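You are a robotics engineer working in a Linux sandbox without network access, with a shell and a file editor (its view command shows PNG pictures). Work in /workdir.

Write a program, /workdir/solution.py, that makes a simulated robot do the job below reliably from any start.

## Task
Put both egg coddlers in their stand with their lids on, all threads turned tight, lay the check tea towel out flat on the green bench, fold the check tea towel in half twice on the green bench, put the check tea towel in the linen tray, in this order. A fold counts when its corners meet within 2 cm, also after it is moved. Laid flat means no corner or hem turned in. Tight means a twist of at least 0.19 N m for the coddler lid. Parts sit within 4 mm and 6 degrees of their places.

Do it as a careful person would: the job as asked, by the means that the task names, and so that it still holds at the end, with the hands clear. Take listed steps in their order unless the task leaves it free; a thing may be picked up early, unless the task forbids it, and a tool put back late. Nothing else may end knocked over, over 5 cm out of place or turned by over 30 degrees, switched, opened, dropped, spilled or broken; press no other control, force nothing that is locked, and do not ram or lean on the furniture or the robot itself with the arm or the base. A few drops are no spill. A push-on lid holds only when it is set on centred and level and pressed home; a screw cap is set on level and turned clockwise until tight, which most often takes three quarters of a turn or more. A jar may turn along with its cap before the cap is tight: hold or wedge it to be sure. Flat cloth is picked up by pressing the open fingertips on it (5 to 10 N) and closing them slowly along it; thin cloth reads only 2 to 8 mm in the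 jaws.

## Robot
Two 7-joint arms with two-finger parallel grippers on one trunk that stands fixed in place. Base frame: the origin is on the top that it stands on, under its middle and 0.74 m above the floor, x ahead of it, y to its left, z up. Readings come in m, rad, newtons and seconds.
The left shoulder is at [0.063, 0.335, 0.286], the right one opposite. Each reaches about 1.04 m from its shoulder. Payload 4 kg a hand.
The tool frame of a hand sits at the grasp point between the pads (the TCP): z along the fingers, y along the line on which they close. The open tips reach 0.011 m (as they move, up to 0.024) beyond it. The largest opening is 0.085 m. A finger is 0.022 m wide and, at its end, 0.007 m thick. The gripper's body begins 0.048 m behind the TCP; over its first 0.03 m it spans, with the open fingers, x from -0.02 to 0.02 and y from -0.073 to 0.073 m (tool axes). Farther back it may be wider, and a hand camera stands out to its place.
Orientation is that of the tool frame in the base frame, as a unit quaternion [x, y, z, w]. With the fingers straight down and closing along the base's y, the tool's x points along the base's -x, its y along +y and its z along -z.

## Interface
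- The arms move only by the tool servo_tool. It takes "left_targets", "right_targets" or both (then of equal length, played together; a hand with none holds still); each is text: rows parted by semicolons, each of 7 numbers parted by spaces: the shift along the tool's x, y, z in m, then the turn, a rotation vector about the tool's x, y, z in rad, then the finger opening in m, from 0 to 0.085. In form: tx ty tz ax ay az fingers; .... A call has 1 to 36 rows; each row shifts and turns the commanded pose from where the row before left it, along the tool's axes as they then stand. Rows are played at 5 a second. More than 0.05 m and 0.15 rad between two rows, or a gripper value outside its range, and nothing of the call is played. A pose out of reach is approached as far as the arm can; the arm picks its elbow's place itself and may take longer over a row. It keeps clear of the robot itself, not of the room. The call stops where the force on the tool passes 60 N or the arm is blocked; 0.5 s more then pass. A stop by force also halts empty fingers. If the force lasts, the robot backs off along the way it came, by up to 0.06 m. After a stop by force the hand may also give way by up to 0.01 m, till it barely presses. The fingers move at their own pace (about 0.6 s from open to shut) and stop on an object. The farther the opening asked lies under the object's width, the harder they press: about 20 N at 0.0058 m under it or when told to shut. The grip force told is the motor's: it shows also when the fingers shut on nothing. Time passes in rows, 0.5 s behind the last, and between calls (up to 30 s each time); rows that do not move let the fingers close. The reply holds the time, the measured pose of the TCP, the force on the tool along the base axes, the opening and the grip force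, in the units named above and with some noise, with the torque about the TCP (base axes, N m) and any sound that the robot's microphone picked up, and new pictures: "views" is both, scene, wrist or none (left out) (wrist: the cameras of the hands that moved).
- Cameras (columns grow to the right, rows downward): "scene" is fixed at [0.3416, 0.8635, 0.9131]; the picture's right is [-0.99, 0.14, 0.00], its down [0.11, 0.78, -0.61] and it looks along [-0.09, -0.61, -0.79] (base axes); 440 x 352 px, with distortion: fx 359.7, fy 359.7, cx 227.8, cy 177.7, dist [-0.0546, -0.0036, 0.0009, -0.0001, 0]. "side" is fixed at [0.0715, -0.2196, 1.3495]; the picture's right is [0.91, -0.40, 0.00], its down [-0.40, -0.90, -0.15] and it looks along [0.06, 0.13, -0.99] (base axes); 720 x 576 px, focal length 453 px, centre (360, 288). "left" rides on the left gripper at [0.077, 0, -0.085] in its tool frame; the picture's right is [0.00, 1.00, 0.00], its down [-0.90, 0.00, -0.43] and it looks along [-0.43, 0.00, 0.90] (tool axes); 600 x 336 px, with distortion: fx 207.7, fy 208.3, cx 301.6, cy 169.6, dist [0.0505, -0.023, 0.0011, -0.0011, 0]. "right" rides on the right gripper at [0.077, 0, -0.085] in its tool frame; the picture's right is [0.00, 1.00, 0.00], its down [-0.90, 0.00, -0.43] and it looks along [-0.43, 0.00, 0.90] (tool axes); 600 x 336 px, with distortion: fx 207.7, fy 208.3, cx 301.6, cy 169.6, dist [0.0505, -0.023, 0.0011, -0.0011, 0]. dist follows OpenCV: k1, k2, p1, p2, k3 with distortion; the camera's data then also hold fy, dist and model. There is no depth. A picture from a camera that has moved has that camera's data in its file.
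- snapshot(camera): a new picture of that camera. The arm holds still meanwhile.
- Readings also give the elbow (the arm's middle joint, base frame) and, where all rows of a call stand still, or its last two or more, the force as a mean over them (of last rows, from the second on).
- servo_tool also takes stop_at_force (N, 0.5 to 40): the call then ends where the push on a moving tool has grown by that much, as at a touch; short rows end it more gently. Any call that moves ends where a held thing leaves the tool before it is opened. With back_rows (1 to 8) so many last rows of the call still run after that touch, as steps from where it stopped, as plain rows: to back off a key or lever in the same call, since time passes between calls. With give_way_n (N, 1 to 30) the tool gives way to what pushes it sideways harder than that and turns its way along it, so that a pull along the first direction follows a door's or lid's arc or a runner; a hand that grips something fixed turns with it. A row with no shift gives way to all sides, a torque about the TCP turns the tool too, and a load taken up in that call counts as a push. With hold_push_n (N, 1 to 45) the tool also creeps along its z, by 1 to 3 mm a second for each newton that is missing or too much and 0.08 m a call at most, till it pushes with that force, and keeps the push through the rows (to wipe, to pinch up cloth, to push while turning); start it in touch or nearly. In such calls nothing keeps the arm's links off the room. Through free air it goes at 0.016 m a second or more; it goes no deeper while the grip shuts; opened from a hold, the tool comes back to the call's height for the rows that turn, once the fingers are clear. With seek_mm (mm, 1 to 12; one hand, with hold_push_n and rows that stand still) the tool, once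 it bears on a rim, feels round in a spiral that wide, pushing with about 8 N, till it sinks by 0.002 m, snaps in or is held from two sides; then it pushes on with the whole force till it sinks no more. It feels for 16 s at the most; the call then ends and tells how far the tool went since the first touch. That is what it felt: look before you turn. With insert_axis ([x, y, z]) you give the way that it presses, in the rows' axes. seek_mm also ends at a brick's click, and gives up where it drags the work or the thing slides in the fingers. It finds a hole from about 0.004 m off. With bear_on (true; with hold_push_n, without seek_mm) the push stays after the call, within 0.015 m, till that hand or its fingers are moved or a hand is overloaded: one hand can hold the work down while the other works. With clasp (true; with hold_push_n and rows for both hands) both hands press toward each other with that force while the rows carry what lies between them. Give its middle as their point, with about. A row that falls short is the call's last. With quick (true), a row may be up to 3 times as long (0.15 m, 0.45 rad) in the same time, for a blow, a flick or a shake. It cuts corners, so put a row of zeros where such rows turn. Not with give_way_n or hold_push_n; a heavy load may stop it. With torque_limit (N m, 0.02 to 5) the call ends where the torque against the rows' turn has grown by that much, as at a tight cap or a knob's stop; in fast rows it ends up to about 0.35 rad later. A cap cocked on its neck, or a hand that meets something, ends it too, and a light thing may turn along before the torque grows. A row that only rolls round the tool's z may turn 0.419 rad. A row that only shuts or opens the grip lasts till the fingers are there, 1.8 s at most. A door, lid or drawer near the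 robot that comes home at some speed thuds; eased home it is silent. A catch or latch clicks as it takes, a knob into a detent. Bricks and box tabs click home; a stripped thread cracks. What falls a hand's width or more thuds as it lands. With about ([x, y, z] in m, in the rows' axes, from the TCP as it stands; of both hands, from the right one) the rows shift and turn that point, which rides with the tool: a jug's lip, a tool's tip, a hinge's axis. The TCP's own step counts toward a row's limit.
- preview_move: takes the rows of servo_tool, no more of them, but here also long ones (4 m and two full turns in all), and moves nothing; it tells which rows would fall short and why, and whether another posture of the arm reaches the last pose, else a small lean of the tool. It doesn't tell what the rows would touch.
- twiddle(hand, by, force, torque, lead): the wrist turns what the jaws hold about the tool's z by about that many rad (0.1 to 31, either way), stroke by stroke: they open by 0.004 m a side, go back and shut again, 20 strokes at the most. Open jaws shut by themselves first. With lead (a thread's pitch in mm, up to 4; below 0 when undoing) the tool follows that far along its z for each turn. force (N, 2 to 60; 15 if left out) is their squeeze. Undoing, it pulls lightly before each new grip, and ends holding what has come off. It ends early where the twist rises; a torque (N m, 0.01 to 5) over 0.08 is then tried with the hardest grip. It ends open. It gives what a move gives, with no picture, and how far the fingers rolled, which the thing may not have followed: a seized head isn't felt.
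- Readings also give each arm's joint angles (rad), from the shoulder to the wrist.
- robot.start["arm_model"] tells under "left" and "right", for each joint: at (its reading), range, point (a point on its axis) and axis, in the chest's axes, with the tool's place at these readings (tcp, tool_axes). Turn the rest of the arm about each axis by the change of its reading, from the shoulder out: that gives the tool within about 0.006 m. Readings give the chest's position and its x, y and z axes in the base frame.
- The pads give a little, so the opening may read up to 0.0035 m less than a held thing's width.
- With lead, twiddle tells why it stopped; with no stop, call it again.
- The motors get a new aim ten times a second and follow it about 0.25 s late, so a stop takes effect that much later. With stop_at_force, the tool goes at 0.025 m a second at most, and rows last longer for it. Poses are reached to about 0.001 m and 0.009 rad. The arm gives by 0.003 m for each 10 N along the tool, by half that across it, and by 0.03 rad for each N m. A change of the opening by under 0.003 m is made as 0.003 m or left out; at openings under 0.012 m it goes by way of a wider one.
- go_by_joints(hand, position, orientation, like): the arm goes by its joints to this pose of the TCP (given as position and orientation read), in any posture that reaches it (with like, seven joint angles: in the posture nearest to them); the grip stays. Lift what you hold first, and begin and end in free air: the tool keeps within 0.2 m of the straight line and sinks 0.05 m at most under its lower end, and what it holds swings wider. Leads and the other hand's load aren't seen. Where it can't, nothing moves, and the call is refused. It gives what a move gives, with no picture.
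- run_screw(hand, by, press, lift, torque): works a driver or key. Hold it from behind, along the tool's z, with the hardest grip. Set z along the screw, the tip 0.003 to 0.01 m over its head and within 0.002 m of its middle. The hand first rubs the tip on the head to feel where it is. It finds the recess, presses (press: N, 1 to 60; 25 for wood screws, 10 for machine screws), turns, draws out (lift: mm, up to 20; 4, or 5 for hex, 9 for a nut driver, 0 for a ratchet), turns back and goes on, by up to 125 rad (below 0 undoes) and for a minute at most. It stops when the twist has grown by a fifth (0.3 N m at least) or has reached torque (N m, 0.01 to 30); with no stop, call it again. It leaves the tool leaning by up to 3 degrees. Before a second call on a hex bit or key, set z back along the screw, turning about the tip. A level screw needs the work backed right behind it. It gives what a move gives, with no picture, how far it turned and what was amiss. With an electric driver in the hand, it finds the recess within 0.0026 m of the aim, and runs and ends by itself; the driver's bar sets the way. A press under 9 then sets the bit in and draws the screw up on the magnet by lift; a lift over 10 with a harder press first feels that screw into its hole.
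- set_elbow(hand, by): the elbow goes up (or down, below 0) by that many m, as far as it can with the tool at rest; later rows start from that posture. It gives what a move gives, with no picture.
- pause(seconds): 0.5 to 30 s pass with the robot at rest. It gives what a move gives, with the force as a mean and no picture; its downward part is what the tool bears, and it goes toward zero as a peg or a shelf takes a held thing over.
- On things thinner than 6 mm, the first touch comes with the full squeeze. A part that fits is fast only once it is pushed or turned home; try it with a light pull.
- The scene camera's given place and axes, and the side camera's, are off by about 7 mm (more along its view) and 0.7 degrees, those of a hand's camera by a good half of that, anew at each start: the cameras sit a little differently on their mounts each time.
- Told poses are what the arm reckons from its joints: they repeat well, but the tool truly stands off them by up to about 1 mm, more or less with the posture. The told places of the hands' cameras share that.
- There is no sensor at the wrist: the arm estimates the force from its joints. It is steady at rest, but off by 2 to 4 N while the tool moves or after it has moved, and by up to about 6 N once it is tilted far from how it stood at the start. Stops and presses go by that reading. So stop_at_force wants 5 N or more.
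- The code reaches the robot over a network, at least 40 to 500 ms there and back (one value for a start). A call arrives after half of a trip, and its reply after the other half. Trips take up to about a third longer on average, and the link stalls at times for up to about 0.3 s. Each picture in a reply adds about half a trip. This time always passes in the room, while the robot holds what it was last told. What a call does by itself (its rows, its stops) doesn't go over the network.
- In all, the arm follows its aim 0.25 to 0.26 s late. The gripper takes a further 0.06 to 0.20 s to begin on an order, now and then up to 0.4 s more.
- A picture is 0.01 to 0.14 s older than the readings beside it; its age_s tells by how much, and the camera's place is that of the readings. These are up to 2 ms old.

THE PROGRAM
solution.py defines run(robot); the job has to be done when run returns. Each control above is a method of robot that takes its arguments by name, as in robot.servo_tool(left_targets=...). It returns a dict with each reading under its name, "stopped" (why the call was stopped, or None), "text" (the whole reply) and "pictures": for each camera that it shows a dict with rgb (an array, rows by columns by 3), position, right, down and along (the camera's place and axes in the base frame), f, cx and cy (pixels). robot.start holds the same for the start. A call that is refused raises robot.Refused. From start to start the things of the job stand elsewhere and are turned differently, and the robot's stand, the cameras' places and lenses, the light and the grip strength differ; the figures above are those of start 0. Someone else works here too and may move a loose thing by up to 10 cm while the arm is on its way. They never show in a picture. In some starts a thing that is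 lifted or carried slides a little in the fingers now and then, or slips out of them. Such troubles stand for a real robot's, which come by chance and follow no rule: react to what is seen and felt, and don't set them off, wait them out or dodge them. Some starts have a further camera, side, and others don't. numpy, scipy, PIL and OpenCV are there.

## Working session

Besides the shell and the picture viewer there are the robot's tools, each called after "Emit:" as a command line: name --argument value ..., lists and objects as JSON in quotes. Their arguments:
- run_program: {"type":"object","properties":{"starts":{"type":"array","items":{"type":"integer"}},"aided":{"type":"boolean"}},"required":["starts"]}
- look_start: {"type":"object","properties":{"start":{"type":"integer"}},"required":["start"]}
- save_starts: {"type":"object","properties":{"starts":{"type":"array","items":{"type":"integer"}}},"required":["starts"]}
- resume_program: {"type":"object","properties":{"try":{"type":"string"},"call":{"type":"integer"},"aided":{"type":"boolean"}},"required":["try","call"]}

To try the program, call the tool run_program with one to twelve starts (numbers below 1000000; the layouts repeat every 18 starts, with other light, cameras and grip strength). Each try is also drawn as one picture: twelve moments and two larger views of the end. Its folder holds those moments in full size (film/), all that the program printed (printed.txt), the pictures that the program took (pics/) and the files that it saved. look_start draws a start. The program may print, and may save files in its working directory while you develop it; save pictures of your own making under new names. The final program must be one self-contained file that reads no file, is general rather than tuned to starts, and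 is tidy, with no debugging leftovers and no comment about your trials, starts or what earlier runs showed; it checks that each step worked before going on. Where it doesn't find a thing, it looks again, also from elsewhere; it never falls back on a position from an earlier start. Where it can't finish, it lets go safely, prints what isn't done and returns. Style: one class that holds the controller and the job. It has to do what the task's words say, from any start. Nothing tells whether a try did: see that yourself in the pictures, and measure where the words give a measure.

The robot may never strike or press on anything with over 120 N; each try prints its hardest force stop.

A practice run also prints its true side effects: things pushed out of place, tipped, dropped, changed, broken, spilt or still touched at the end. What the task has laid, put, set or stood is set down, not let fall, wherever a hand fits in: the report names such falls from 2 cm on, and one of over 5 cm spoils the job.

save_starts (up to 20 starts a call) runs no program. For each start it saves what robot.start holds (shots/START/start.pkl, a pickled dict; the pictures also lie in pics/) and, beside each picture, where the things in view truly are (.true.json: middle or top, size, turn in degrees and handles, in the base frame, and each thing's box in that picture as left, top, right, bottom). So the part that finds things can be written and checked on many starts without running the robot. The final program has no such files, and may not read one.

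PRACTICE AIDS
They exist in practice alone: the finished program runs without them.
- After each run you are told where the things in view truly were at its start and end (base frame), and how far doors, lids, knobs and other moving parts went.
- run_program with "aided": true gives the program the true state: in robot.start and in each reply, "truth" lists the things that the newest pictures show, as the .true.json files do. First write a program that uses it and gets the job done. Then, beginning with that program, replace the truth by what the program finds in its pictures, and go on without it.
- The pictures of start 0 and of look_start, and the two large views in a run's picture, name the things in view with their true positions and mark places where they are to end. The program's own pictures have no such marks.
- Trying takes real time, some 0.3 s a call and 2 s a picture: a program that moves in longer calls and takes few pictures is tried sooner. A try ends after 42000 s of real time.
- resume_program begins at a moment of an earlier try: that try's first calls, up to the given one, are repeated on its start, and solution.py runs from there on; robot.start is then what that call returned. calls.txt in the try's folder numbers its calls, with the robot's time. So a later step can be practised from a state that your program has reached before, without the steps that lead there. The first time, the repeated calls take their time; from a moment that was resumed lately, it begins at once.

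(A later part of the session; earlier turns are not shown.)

View /workdir/view/scenes0.png

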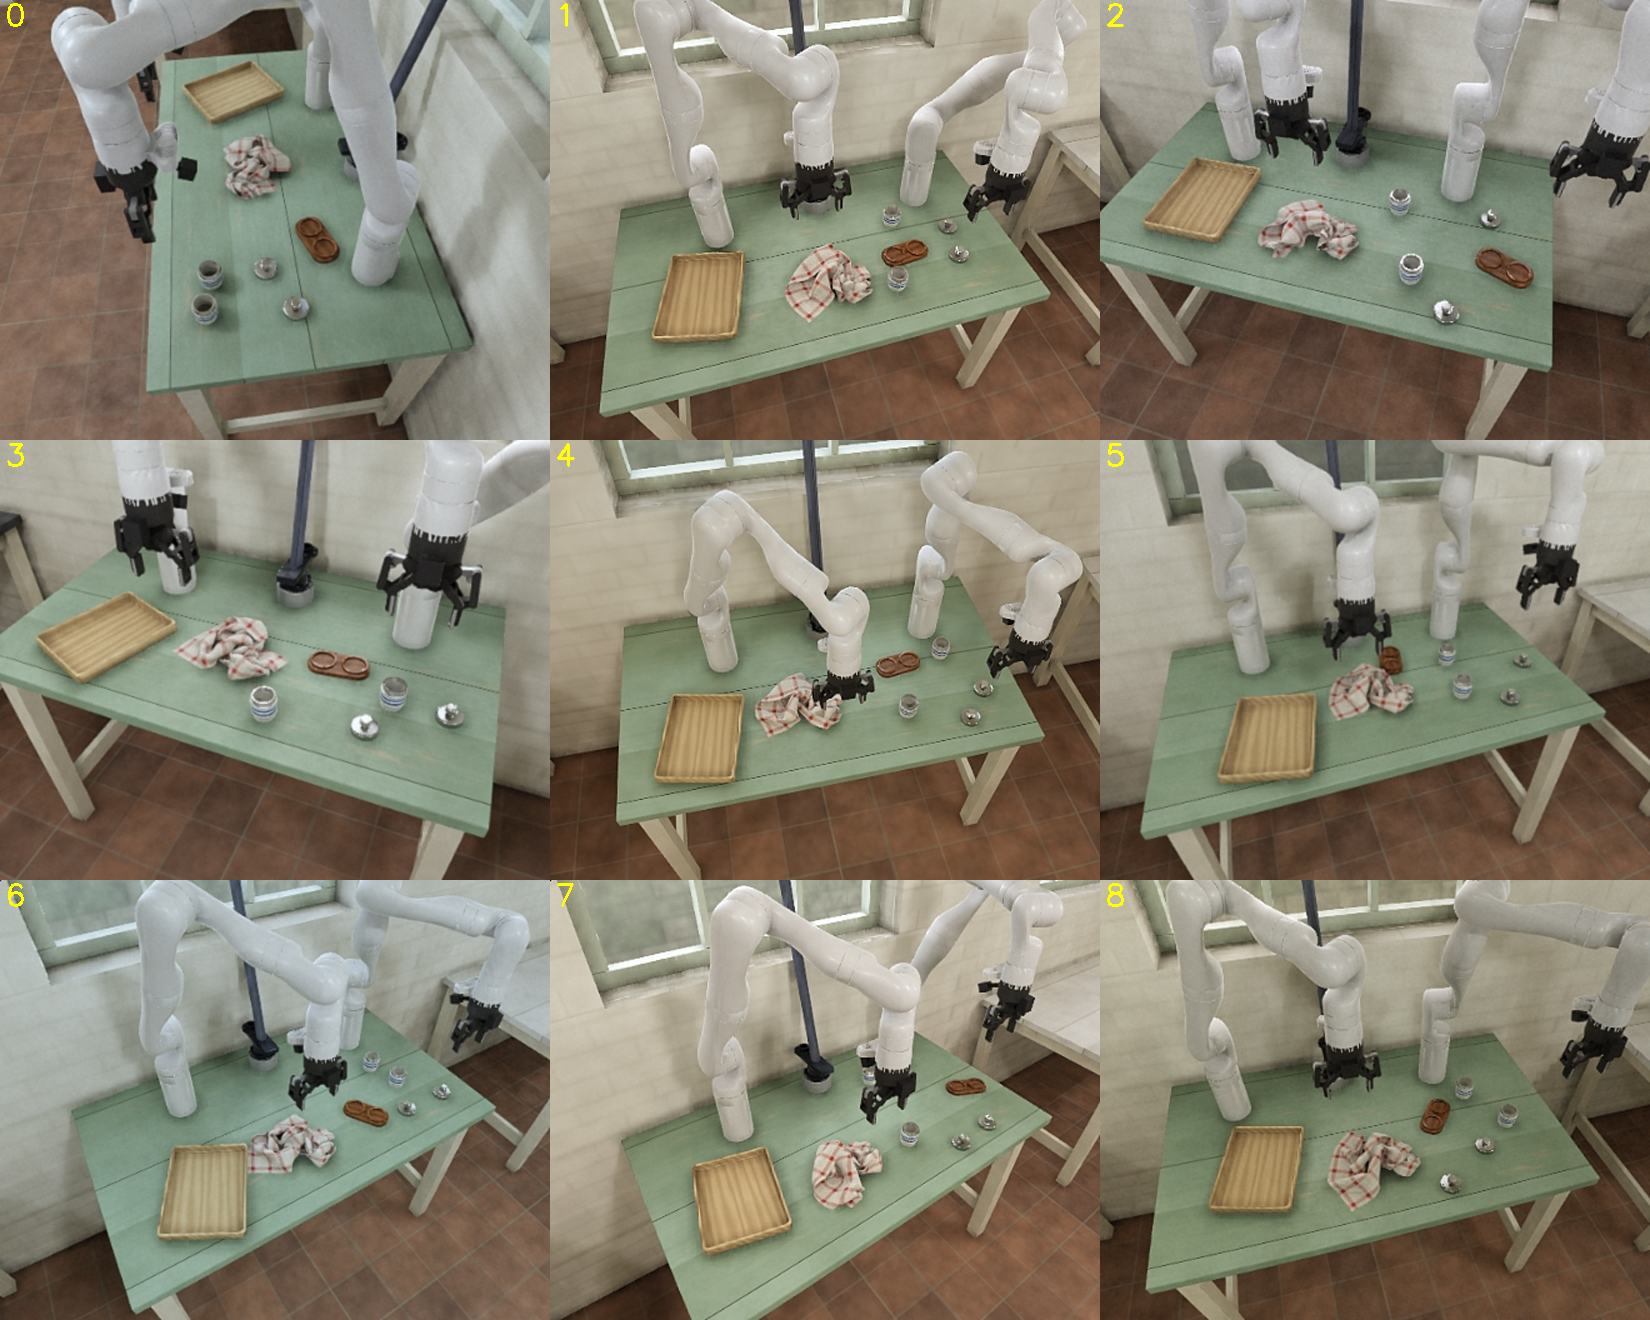

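View /workdir/view/scenes1.png

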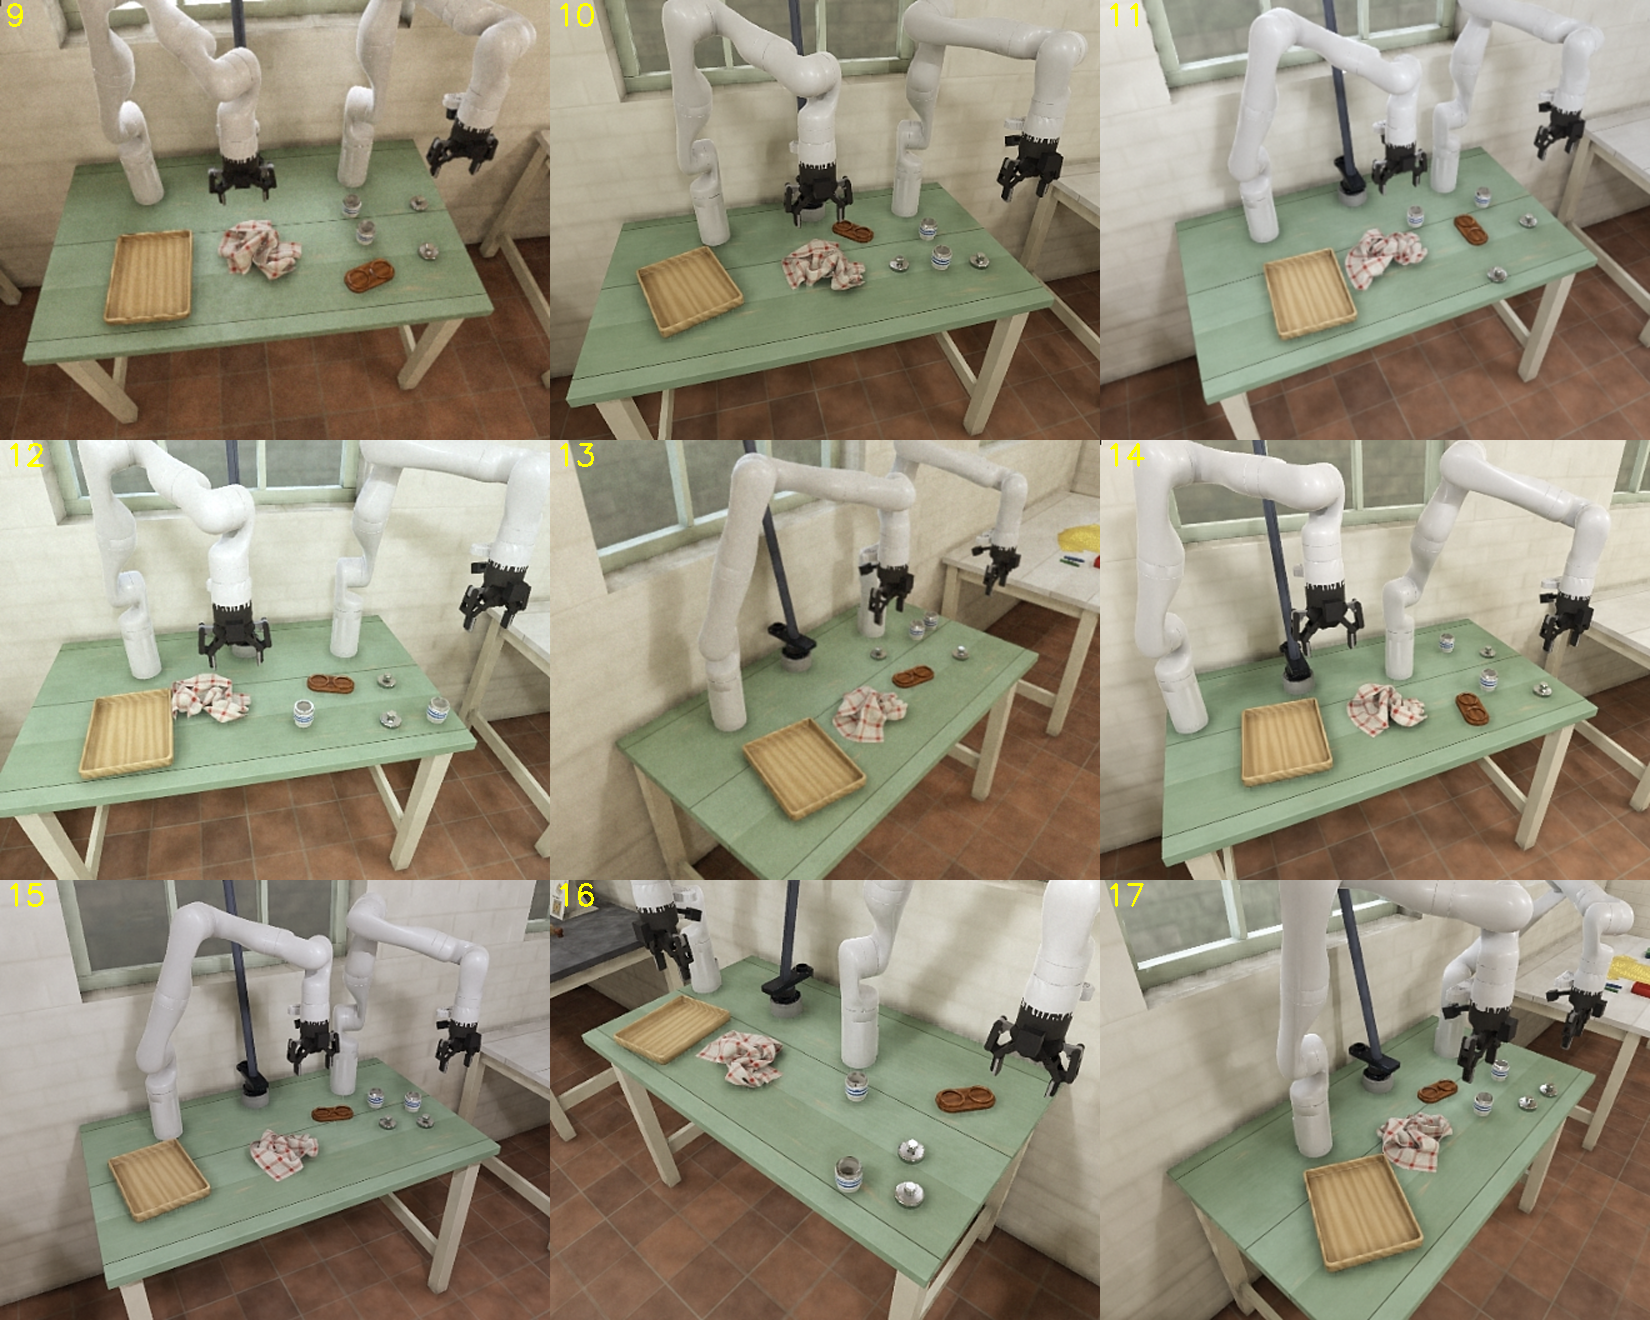

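View /workdir/view/sides0.png

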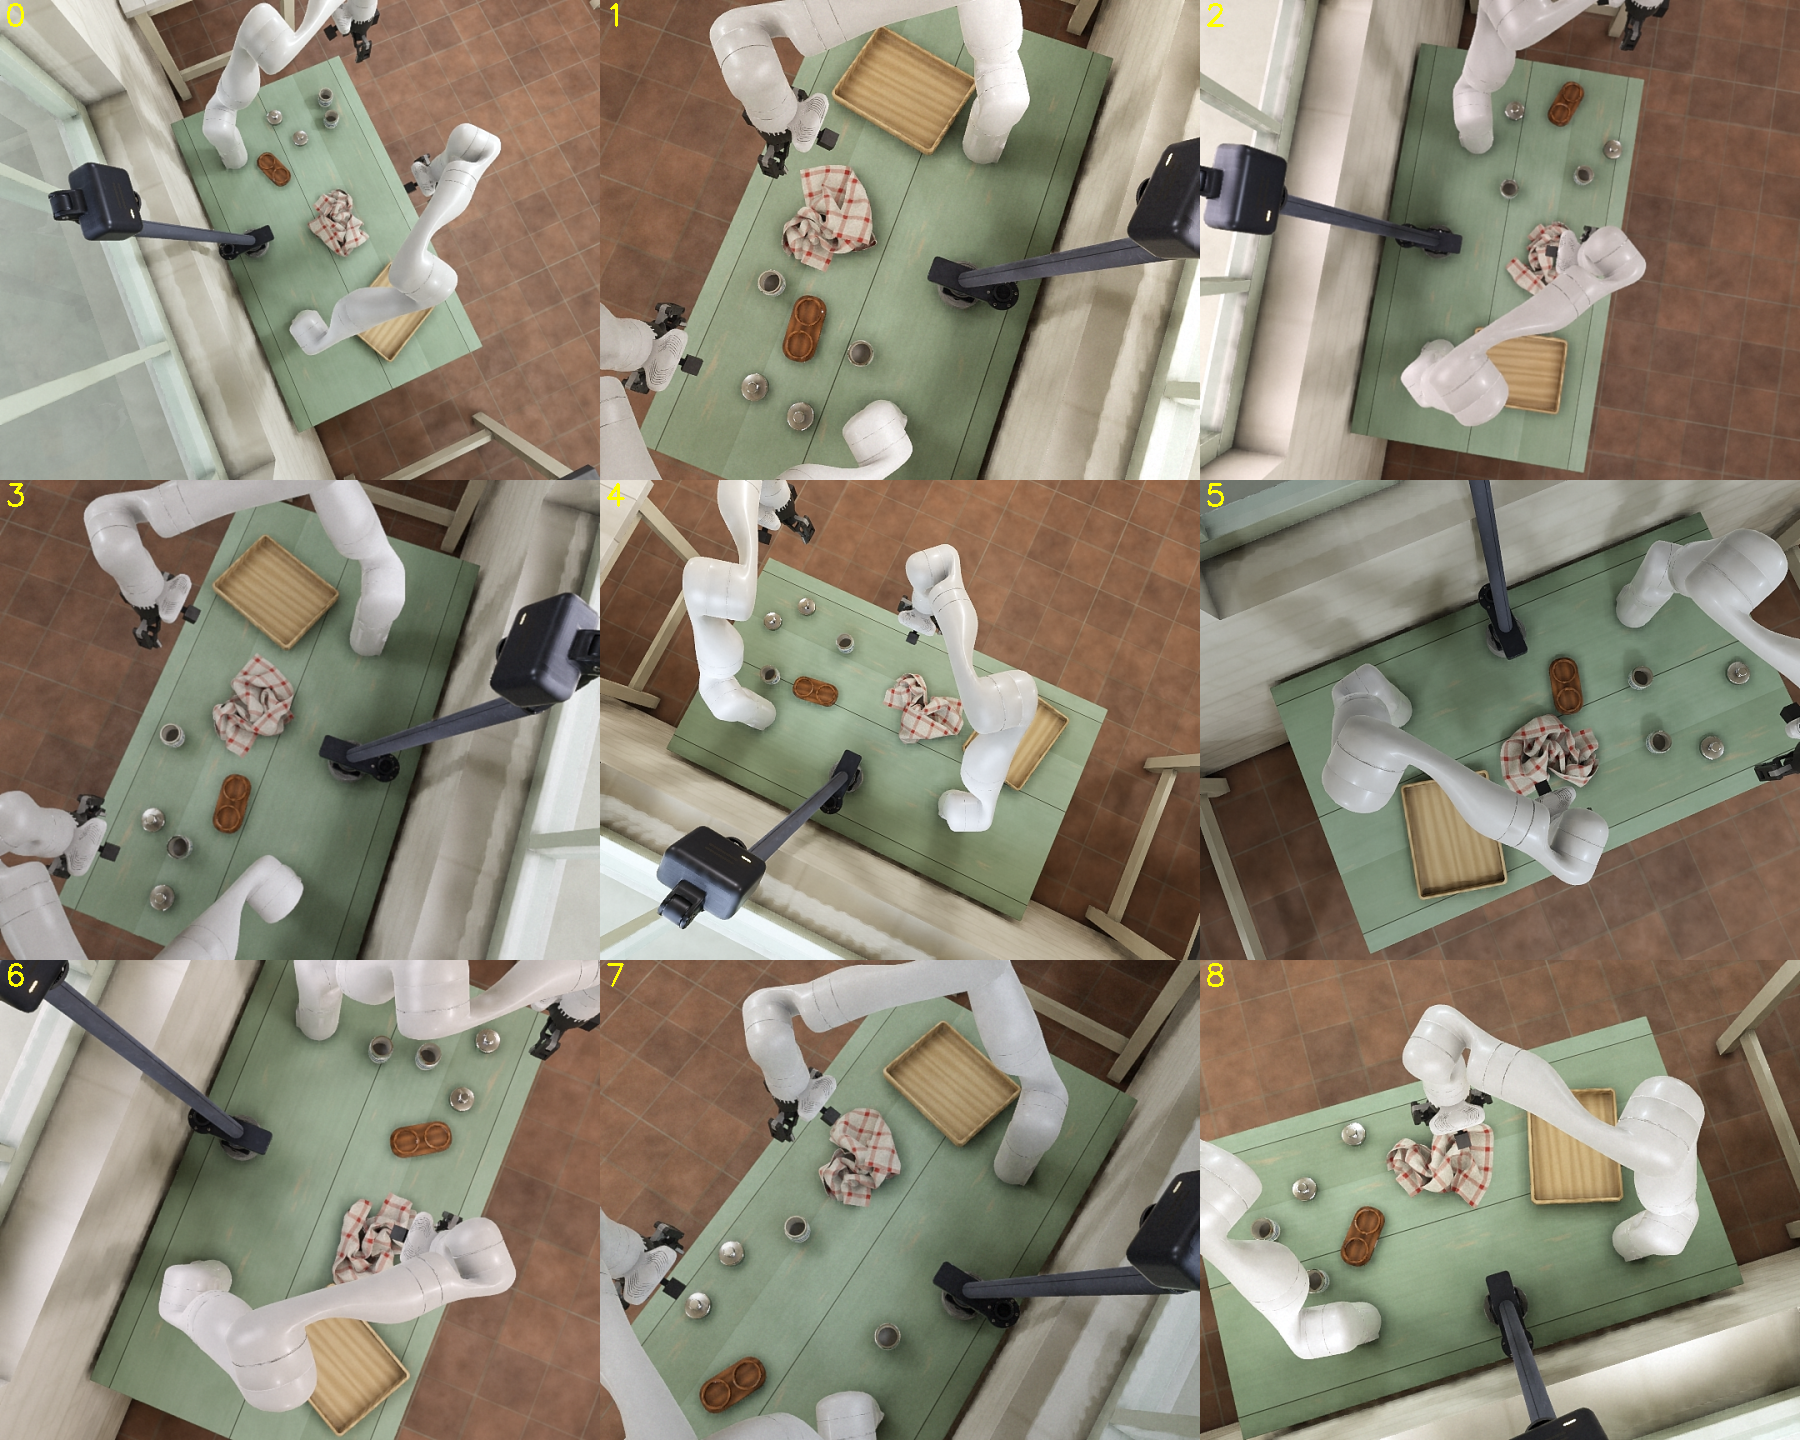

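```bash
cd /workdir; mkdir -p dev; cat > dev/base.py <<'E'
import numpy as np, cv2, time, pickle
from scipy.spatial.transform import Rotation as Rot
np.set_printoptions(precision=4, suppress=True, linewidth=200)

def down(yaw=0.0, tilt=0.0):
    """fingers down; yaw about base z; tilt about the tool's y"""
    return Rot.from_rotvec([0,0,yaw])*Rot.from_quat([0,1,0,0])*Rot.from_rotvec([0,tilt,0])

class Dev:
    def __init__(s, robot):
        s.robot=robot; s.r=robot.start
        s.gap={h:min(0.085,s.r[h+'_finger_gap']) for h in('left','right')}
        s.truth=s.r.get('truth')
        s.n=0
    def took(s,r):
        s.r=r
        if r.get('truth'): s.truth=r['truth']
        return r
    def pos(s,h): return np.array(s.r[h+'_position'])
    def rot(s,h): return Rot.from_quat(s.r[h+'_orientation'])
    def rows(s,h,way,n=None,step=0.045,turn=0.14):
        p,R=s.pos(h),s.rot(h); out=[]
        for w in way:
            q=np.array(w[0]) if w[0] is not None else p
            Q=w[1] if len(w)>1 and w[1] is not None else R
            g=w[2] if len(w)>2 and w[2] is not None else s.gap[h]
            rv=(R.inv()*Q).as_rotvec()
            k=max(1,int(np.ceil(np.linalg.norm(q-p)/step)),int(np.ceil(np.linalg.norm(rv)/turn)))
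            if n: k=n
            for i in range(k):
                Ri=R*Rot.from_rotvec(rv*i/k)
                out.append(np.r_[Ri.inv().apply((q-p)/k),rv/k,g])
            p,R=q,Q; s.gap[h]=g
        return out
    def play(s,left=None,right=None,**kw):
        n=len(left if left is not None else right)
        for i in range(0,n,36):
            a={}
            for h,rows in(('left',left),('right',right)):
                if rows is not None:
                    a[h+'_targets']='; '.join(' '.join('%.5f'%v for v in r) for r in rows[i:i+36])
            s.took(s.robot.servo_tool(**a,**kw))
            if s.r['stopped']: print('stopped:',s.r['stopped']); break
        return s.r
    def go(s,h,p=None,R=None,g=None,step=0.045,**kw):
        return s.play(**{h:s.rows(h,[(p,R,g)],step=step)},**kw)
    def snap(s,cam,name=None):
        r=s.robot.snapshot(camera=cam)
        if r.get('truth'): s.truth=r['truth']
        return r['pictures'][cam]
    def things(s,name):
        t=s.truth['things'] if isinstance(s.truth,dict) else s.truth
        return [x for x in t if x['name']==name]
E
cat > dev/e1.py <<'E'
def run(robot):
    d=Dev(robot)
    print([k for k in robot.start]); print(robot.start['truth'])
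    print([m for m in dir(robot) if not m.startswith('_')])
    cod=d.things('egg coddler'); lid=d.things('coddler lid'); st=d.things('coddler stand')[0]; tw=d.things('check tea towel')[0]
    t=time.time()
    for c in (cod[0],lid[1],st):
        p=np.array(c['centre']); 
        r=d.go('left',[p[0],p[1],0.2],down(0)); print(r['text'],time.time()-t)
        r=d.go('left',[p[0],p[1],0.09],down(0),views='wrist'); print(d.pos('left'),time.time()-t)
        r=d.go('left',[p[0],p[1],0.2],down(0)); 
    p=np.array(tw['centre'])
    r=d.go('right',[p[0]+0.03,p[1],0.15],down(0,0),views='wrist'); print(r['text'],time.time()-t)
    r=robot.snapshot(camera='side'); print(r.keys(), r['text'], r['truth'],time.time()-t)
    p=np.array(lid[1]['centre'])
    d.go('left',[p[0]+.0,p[1],0.07],down(0,-0.6),views='wrist')
    print(robot.preview_move(left_targets='0.3 0 0 0 0 0 0.08; 0 0 0 0 0 3 0.08'))
E
cat dev/base.py dev/e1.py > solution.py
```

```text
(no output)
```

Emit:
run_program --starts '[0]' --aided true

```text
start 0: the program ran to its end; ended at 18 s after 13 calls; force stops 0; side effects: none; picture: runs/002_start0/film.png
truly, at the start (base frame, m): coddler stand middle [0.172, 0.228, 0.01], turned -160.0 degrees; egg coddler middle [0.439, 0.31, 0.029], turned 176.0 degrees; egg coddler middle [0.455, 0.396, 0.029], turned 30.0 degrees; coddler lid middle [0.254, 0.41, 0.018], turned -158.0 degrees; coddler lid middle [0.309, 0.297, 0.018], turned 40.0 degrees; check tea towel middle [0.302, -0.044, 0.018], its own corners [[0.331, 0.069, 0.003], [0.247, 0.047, 0.001], [0.262, 0.001, 0.034], [0.377, -0.112, 0.001]], 24% lying open; green bench top [0.235, -0.05, 0.0], turned 90.0 degrees; dry tray top [0.339, -0.406, 0.006], turned 116.0 degrees
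truly, at the end (base frame, m): coddler stand middle [0.172, 0.228, 0.01], turned -160.0 degrees; egg coddler middle [0.439, 0.31, 0.029], turned 176.0 degrees; egg coddler middle [0.455, 0.396, 0.029], turned 30.0 degrees; coddler lid middle [0.254, 0.41, 0.018], turned -158.0 degrees; coddler lid middle [0.309, 0.297, 0.018], turned 40.0 degrees; check tea towel middle [0.302, -0.044, 0.018], its own corners [[0.331, 0.069, 0.003], [0.247, 0.047, 0.001], [0.262, 0.001, 0.034], [0.377, -0.112, 0.001]], 24% lying open; green bench top [0.235, -0.05, 0.0], turned 90.0 degrees; dry tray top [0.339, -0.406, 0.006], turned 116.0 degrees; linen tray middle [0.339, -0.406, 0.015], turned 116.0 degrees
er lid', 'centre': [0.309, 0.297, 0.018], 'size': [0.058, 0.058, 0.035], 'yaw': 40.0, 'tilt': 0, 'foot_top_z': [0.0, 0.035]}, {'name': 'check tea towel', 'centre': [0.302, -0.044, 0.018], 'corners': [[0.358, 0.062, 0.013], [0.205, -0.01, 0.015], [0.277, -0.173, 0.016], [0.389, -0.141, 0.001]], 'top_z': 0.055, 'own_corners': [[0.331, 0.069, 0.003], [0.247, 0.047, 0.001], [0.262, 0.001, 0.034], [0.377, -0.112, 0.001]], 'lies_open': 0.24}, {'name': 'green bench', 'top': [0.235, -0.05, 0.0], 'size': [1.18, 0.68], 'yaw': 90.0}, {'name': 'dry tray', 'top': [0.339, -0.406, 0.006], 'size': [0.201, 0.261], 'yaw': 116.0}, {'name': 'linen tray', 'centre': [0.339, -0.406, 0.015], 'size': [0.215, 0.275, 0.03], 'yaw': 116.0, 'tilt': 0, 'foot_top_z': [0.0, 0.03]}] 32.85923957824707
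{'stopped': None, 'text': "left hand would fall short: row 1, 2 (row 1: the arm would meet the robot's body; short by 0.3 m and 0.0 rad; another posture of the arm reaches the last pose)", 'left hand would fall short': "row 1, 2 (row 1: the arm would meet the robot's body; short by 0.3 m and 0.0 rad; another posture of the arm reaches the last pose)", 'truth': [{'name': 'coddler stand', 'centre': [0.172, 0.228, 0.01], 'size': [0.072, 0.144, 0.02], 'yaw': -160.0, 'tilt': 0, 'foot_top_z': [0.0, 0.02]}, {'name': 'egg coddler', 'centre': [0.439, 0.31, 0.029], 'size': [0.054, 0.053, 0.058], 'yaw': 176.0, 'tilt': 0, 'foot_top_z': [0.0, 0.058]}, {'name': 'egg coddler', 'centre': [0.455, 0.396, 0.029], 'size': [0.054, 0.053, 0.058], 'yaw': 30.0, 'tilt': 0, 'foot_top_z': [0.0, 0.058]}, {'name': 'coddler lid', 'centre': [0.254, 0.41, 0.018], 'size': [0.058, 0.058, 0.035], 'yaw': -158.0, 'tilt': 0, 'foot_top_z': [0.0, 0.035]}, {'name': 'coddler lid', 'centre': [0.309, 0.297, 0.018], 'size': [0.058, 0.058, 0.035], 'yaw': 40.0, 'tilt': 0, 'foot_top_z': [0.0, 0.035]}, {'name': 'check tea towel', 'centre': [0.302, -0.044, 0.018], 'corners': [[0.358, 0.062, 0.013], [0.205, -0.01, 0.015], [0.277, -0.173, 0.016], [0.389, -0.141, 0.001]], 'top_z': 0.055, 'own_corners': [[0.331, 0.069, 0.003], [0.247, 0.047, 0.001], [0.262, 0.001, 0.034], [0.377, -0.112, 0.001]], 'lies_open': 0.24}, {'name': 'green bench', 'top': [0.235, -0.05, 0.0], 'size': [1.18, 0.68], 'yaw': 90.0}, {'name': 'dry tray', 'top': [0.339, -0.406, 0.006], 'size': [0.201, 0.261], 'yaw': 116.0}, {'name': 'linen tray', 'centre': [0.339, -0.406, 0.015], 'size': [0.215, 0.275, 0.03], 'yaw': 116.0, 'tilt': 0, 'foot_top_z': [0.0, 0.03]}], 'pictures': {}}
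```

```bash
cd /workdir; ls -R runs/002_start0; cat runs/002_start0/calls.txt | cut -c1-200; cut -c1-300 runs/002_start0/printed.txt | grep -v "^\(right_\|chest\)" | head -70
```

```text
runs/002_start0:
calls.txt
film
film.png
pics
printed.txt
solution.py

runs/002_start0/film:
00_0s.png
01_0s.png
02_7s.png
03_7s.png
04_7s.png
05_12s.png
06_12s.png
07_18s.png
08_18s.png
09_18s.png
10_18s.png
11_18s.png

runs/002_start0/pics:
000_left.json
000_left.png
000_right.json
000_right.png
000_scene.json
000_scene.png
000_side.json
000_side.png
002_left.json
002_left.png
006_left.json
006_left.png
010_left.json
010_left.png
012_right.json
012_right.png
013_side.json
013_side.png
014_left.json
014_left.png
1 1.6 s servo_tool
2 3.0 s servo_tool
3 4.5 s servo_tool
4 6.6 s servo_tool
5 8.4 s servo_tool
6 10.5 s servo_tool
7 12.2 s servo_tool
8 13.1 s servo_tool
9 14.2 s servo_tool
10 16.3 s servo_tool
11 16.7 s snapshot
12 17.8 s servo_tool
13 18.2 s preview_move
['stopped', 'text', 'time_s', 'left_position', 'left_orientation', 'left_wrist_force', 'left_moment', 'left_finger_gap', 'left_grip_force', 'left_joint angles', 'left_elbow', 'right_position', 'right_orientation', 'right_wrist_force', 'right_moment', 'right_finger_gap', 'right_grip_force', 'right_jo
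[{'name': 'coddler stand', 'centre': [0.172, 0.228, 0.01], 'size': [0.072, 0.144, 0.02], 'yaw': -160.0, 'tilt': 0, 'foot_top_z': [0.0, 0.02]}, {'name': 'egg coddler', 'centre': [0.439, 0.31, 0.029], 'size': [0.054, 0.053, 0.058], 'yaw': 176.0, 'tilt': 0, 'foot_top_z': [0.0, 0.058]}, {'name': 'egg co
['Refused', 'start']
time_s: 1.6
left_position: [0.4389, 0.31, 0.2006]
left_orientation: [0.001, 1.0, 0.001, 0.0]
left_wrist_force: [-1.0, -0.8, -0.3]
left_moment: [0.25, 0.02, -0.05]
left_finger_gap: 0.0852
left_grip_force: 0.1
left_joint angles: [0.73, 0.375, 0.908, 1.908, -0.344, 1.025, -2.813]
left_elbow: [0.1841, 0.2299, 0.675]
left joints allow a turn about the tool's z of: [6.283, -1.047]
[0.4386 0.3108 0.0893] 6.914180755615234
time_s: 6.6
left_position: [0.3096, 0.2964, 0.1998]
left_orientation: [0.001, 1.0, 0.001, 0.001]
left_wrist_force: [0.3, -1.0, 1.0]
left_moment: [0.49, 0.12, -0.14]
left_finger_gap: 0.0852
left_grip_force: 0.1
left_joint angles: [1.775, 0.11, 1.798, 2.262, -0.136, 0.909, -3.032]
left_elbow: [0.0619, 0.2761, 0.7028]
left joints allow a turn about the tool's z of: [6.109, -1.571]
[0.3085 0.2963 0.0904] 17.735578298568726
time_s: 12.2
left_position: [0.1885, 0.2361, 0.1995]
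left_orientation: [0.001, 1.0, 0.002, 0.001]
left_wrist_force: [-1.6, -3.3, 1.2]
left_moment: [0.61, -0.12, 0.09]
left_finger_gap: 0.0852
left_grip_force: 0.0
left_joint angles: [2.244, 0.625, 2.377, 2.454, -0.445, 1.199, -2.733]
left_elbow: [-0.0833, 0.1249, 0.625]
left hand out of reach, approached as far as the arm can: row 4 (row 4: the arm would meet the robot's body; short by 0.019 m and 0.0 rad)
left joints allow a turn about the tool's z of: [0.0, 0.0]
[0.1886 0.236  0.1994] 25.970605850219727
time_s: 16.3
left_position: [0.1885, 0.236, 0.1994]
left_orientation: [0.0, 1.0, 0.002, 0.0]
left_wrist_force: [-1.1, -2.5, 1.5]
left_moment: [0.53, -0.05, 0.1]
left_finger_gap: 0.0852
left_grip_force: 0.0
left_joint angles: [2.243, 0.623, 2.374, 2.454, -0.445, 1.201, -2.735]
left_elbow: [-0.0819, 0.125, 0.625]
right joints allow a turn about the tool's z of: [6.283, -1.92]
dict_keys(['stopped', 'text', 'taken', 'truth', 'pictures']) taken [{'name': 'coddler stand', 'centre': [0.172, 0.228, 0.01], 'size': [0.072, 0.144, 0.02], 'yaw': -160.0, 'tilt': 0, 'foot_top_z': [0.0, 0.02]}, {'name': 'egg coddler', 'centre': [0.439, 0.31, 0.029], 'size': [0.054, 0.053, 0.058], 'ya
{'stopped': None, 'text': "left hand would fall short: row 1, 2 (row 1: the arm would meet the robot's body; short by 0.3 m and 0.0 rad; another posture of the arm reaches the last pose)", 'left hand would fall short': "row 1, 2 (row 1: the arm would meet the robot's body; short by 0.3 m and 0.0 rad
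```

```bash
cd /workdir; cat > tile.py <<'E'
import sys, cv2, numpy as np, os
# usage: tile.py out cols scale files...
out,cols,scale=sys.argv[1],int(sys.argv[2]),float(sys.argv[3])
ims=[]
for f in sys.argv[4:]:
    im=cv2.imread(f); im=cv2.resize(im,None,fx=scale,fy=scale,interpolation=cv2.INTER_CUBIC if scale>1 else cv2.INTER_AREA)
    cv2.putText(im,os.path.basename(f)[:-4],(4,16),0,0.5,(0,0,0),3); cv2.putText(im,os.path.basename(f)[:-4],(4,16),0,0.5,(0,255,255),1); ims.append(im)
H=max(i.shape[0] for i in ims); W=max(i.shape[1] for i in ims)
ims=[cv2.copyMakeBorder(i,0,H-i.shape[0],0,W-i.shape[1],cv2.BORDER_CONSTANT) for i in ims]
while len(ims)%cols: ims.append(np.zeros_like(ims[0]))
cv2.imwrite(out,np.vstack([np.hstack(ims[i:i+cols]) for i in range(0,len(ims),cols)]))
E
P=runs/002_start0/pics; python3 tile.py view/a.png 2 1.3 $P/002_left.png $P/006_left.png $P/010_left.png $P/012_right.png $P/014_left.png
```

```text
(no output)
```

View /workdir/view/a.png

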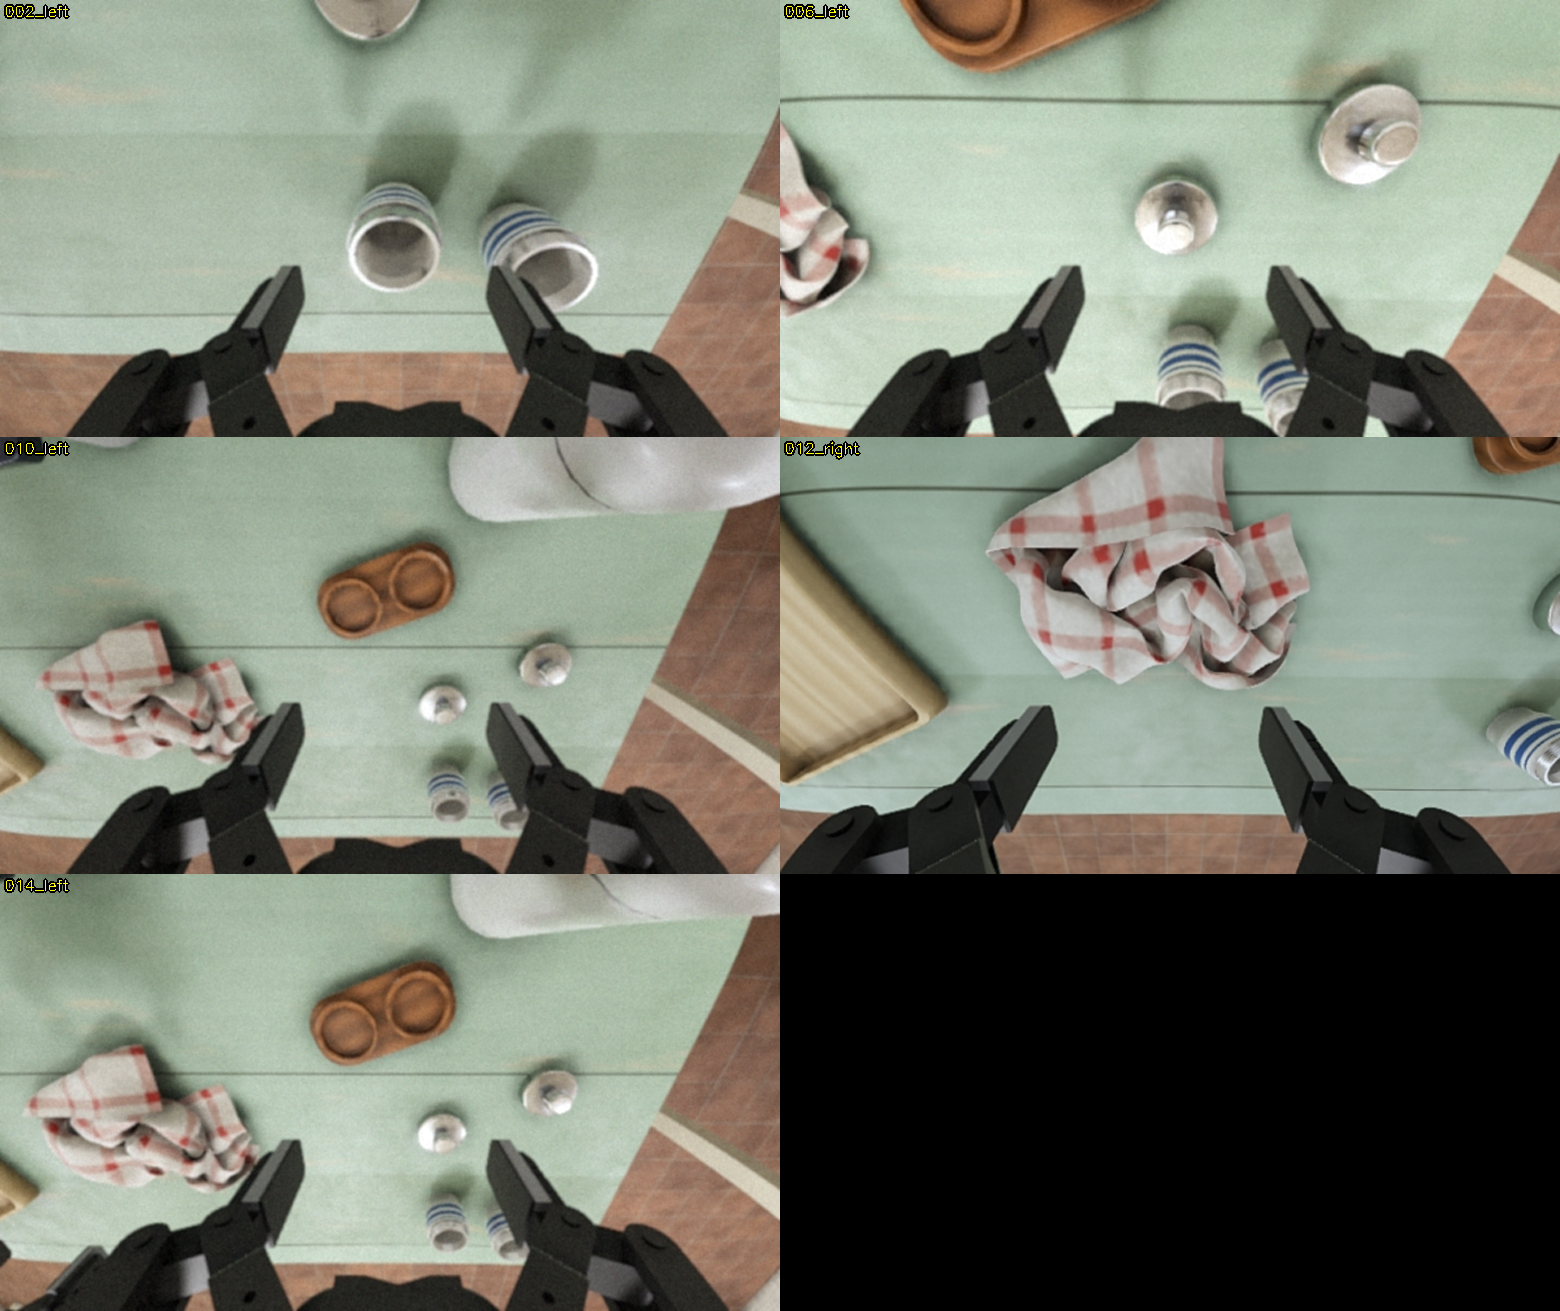

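```bash
cd /workdir
cat >> dev/base.py <<'E'
    def cloth(s):
        t=s.things('check tea towel')
        return t[0] if t else None
    def say(s,h,tag=''):
        r=s.r
        print(tag,'t',r['time_s'],h,'p',s.pos(h),'F',r[h+'_wrist_force'],'M',r[h+'_moment'],'gap',r[h+'_finger_gap'],'grip',r[h+'_grip_force'],'stop',r['stopped'],[(k,v) for k,v in r.items() if not k.startswith(('left_','right_','chest','truth','pictures','text','stopped','time_s','arm_model')) and 'joints allow' not in k])
    def still(s,h,gaps,**kw):
        s.gap[h]=gaps[-1]
        return s.play(**{h:[[0,0,0,0,0,0,g] for g in gaps]},**kw)
E
cat > dev/e2.py <<'E'
def towel(d):
    robot=d.robot
    tw=d.cloth(); c=np.array(tw['own_corners'][3]); m=np.array(tw['centre'])
    u=(m-c)[:2]; u/=np.linalg.norm(u)
    p=c[:2]+0.02*u
    yaw=0
    d.go('right',[p[0],p[1],0.1],down(yaw),0.035,views='wrist'); d.say('right')
    d.go('right',[p[0],p[1],0.035]); d.say('right')
    d.go('right',[p[0],p[1],0.01],stop_at_force=6,views='wrist'); d.say('right','touch')
    d.still('right',list(np.linspace(0.03,0,7))+[0,0],hold_push_n=7,views='wrist'); d.say('right','pinch')
    d.go('right',[p[0],p[1],0.1],views='wrist'); d.say('right')
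    d.go('right',[0.45,-0.05,0.55],views='scene'); d.say('right'); print(d.cloth())
    d.go('left',[0.45,0.3,0.35],down(-np.pi/2,-0.9),views='both'); d.say('left'); print(d.cloth())
    d.took(robot.pause(seconds=2)); d.snap('left'); print(d.cloth())

def lids(d):
    robot=d.robot; h='left'
    cod=d.things('egg coddler'); lid=d.things('coddler lid'); st=d.things('coddler stand')[0]
    c=np.array(cod[0]['centre']); l=np.array(lid[1]['centre'])
    d.go(h,[l[0],l[1],0.1],down(0),0.05); d.say(h)
    d.go(h,[l[0],l[1],0.042],views='wrist'); d.say(h)
    d.still(h,[0],views='wrist'); d.say(h,'grip')
    d.go(h,[0.42,0.15,0.3]); d.say(h)
    d.go('right',[0.42,0.08,0.36],down(np.pi/2,-1.1),views='wrist'); d.say('right')
    d.go('right',[0.385,0.03,0.13],down(np.pi/2,-0.9),views='wrist'); d.say('right')
    d.go(h,[c[0],c[1],0.11]); d.say(h); d.snap('right')
    d.go(h,[c[0],c[1],0.07],stop_at_force=6); d.say(h,'touch');  d.snap('right'); print(d.things('coddler lid'),d.things('egg coddler'))
    d.took(robot.twiddle(hand=h,by=9,force=20,torque=0.3,lead=2)); d.say(h,'twiddle'); print(d.r['text']); d.snap('right'); print(d.things('coddler lid'),d.things('egg coddler'))
    d.go(h,d.pos(h)+[0,0,0.1],None,0.05,views='wrist')

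def run(robot):
    d=Dev(robot); t=time.time()
    if abs(d.pos('left')[0]-0.5061)<0.001: towel(d)
    else: lids(d)
    print('real',t,time.time()-t)
E
cat dev/base.py dev/e2.py > solution.py
```

```text
(no output)
```

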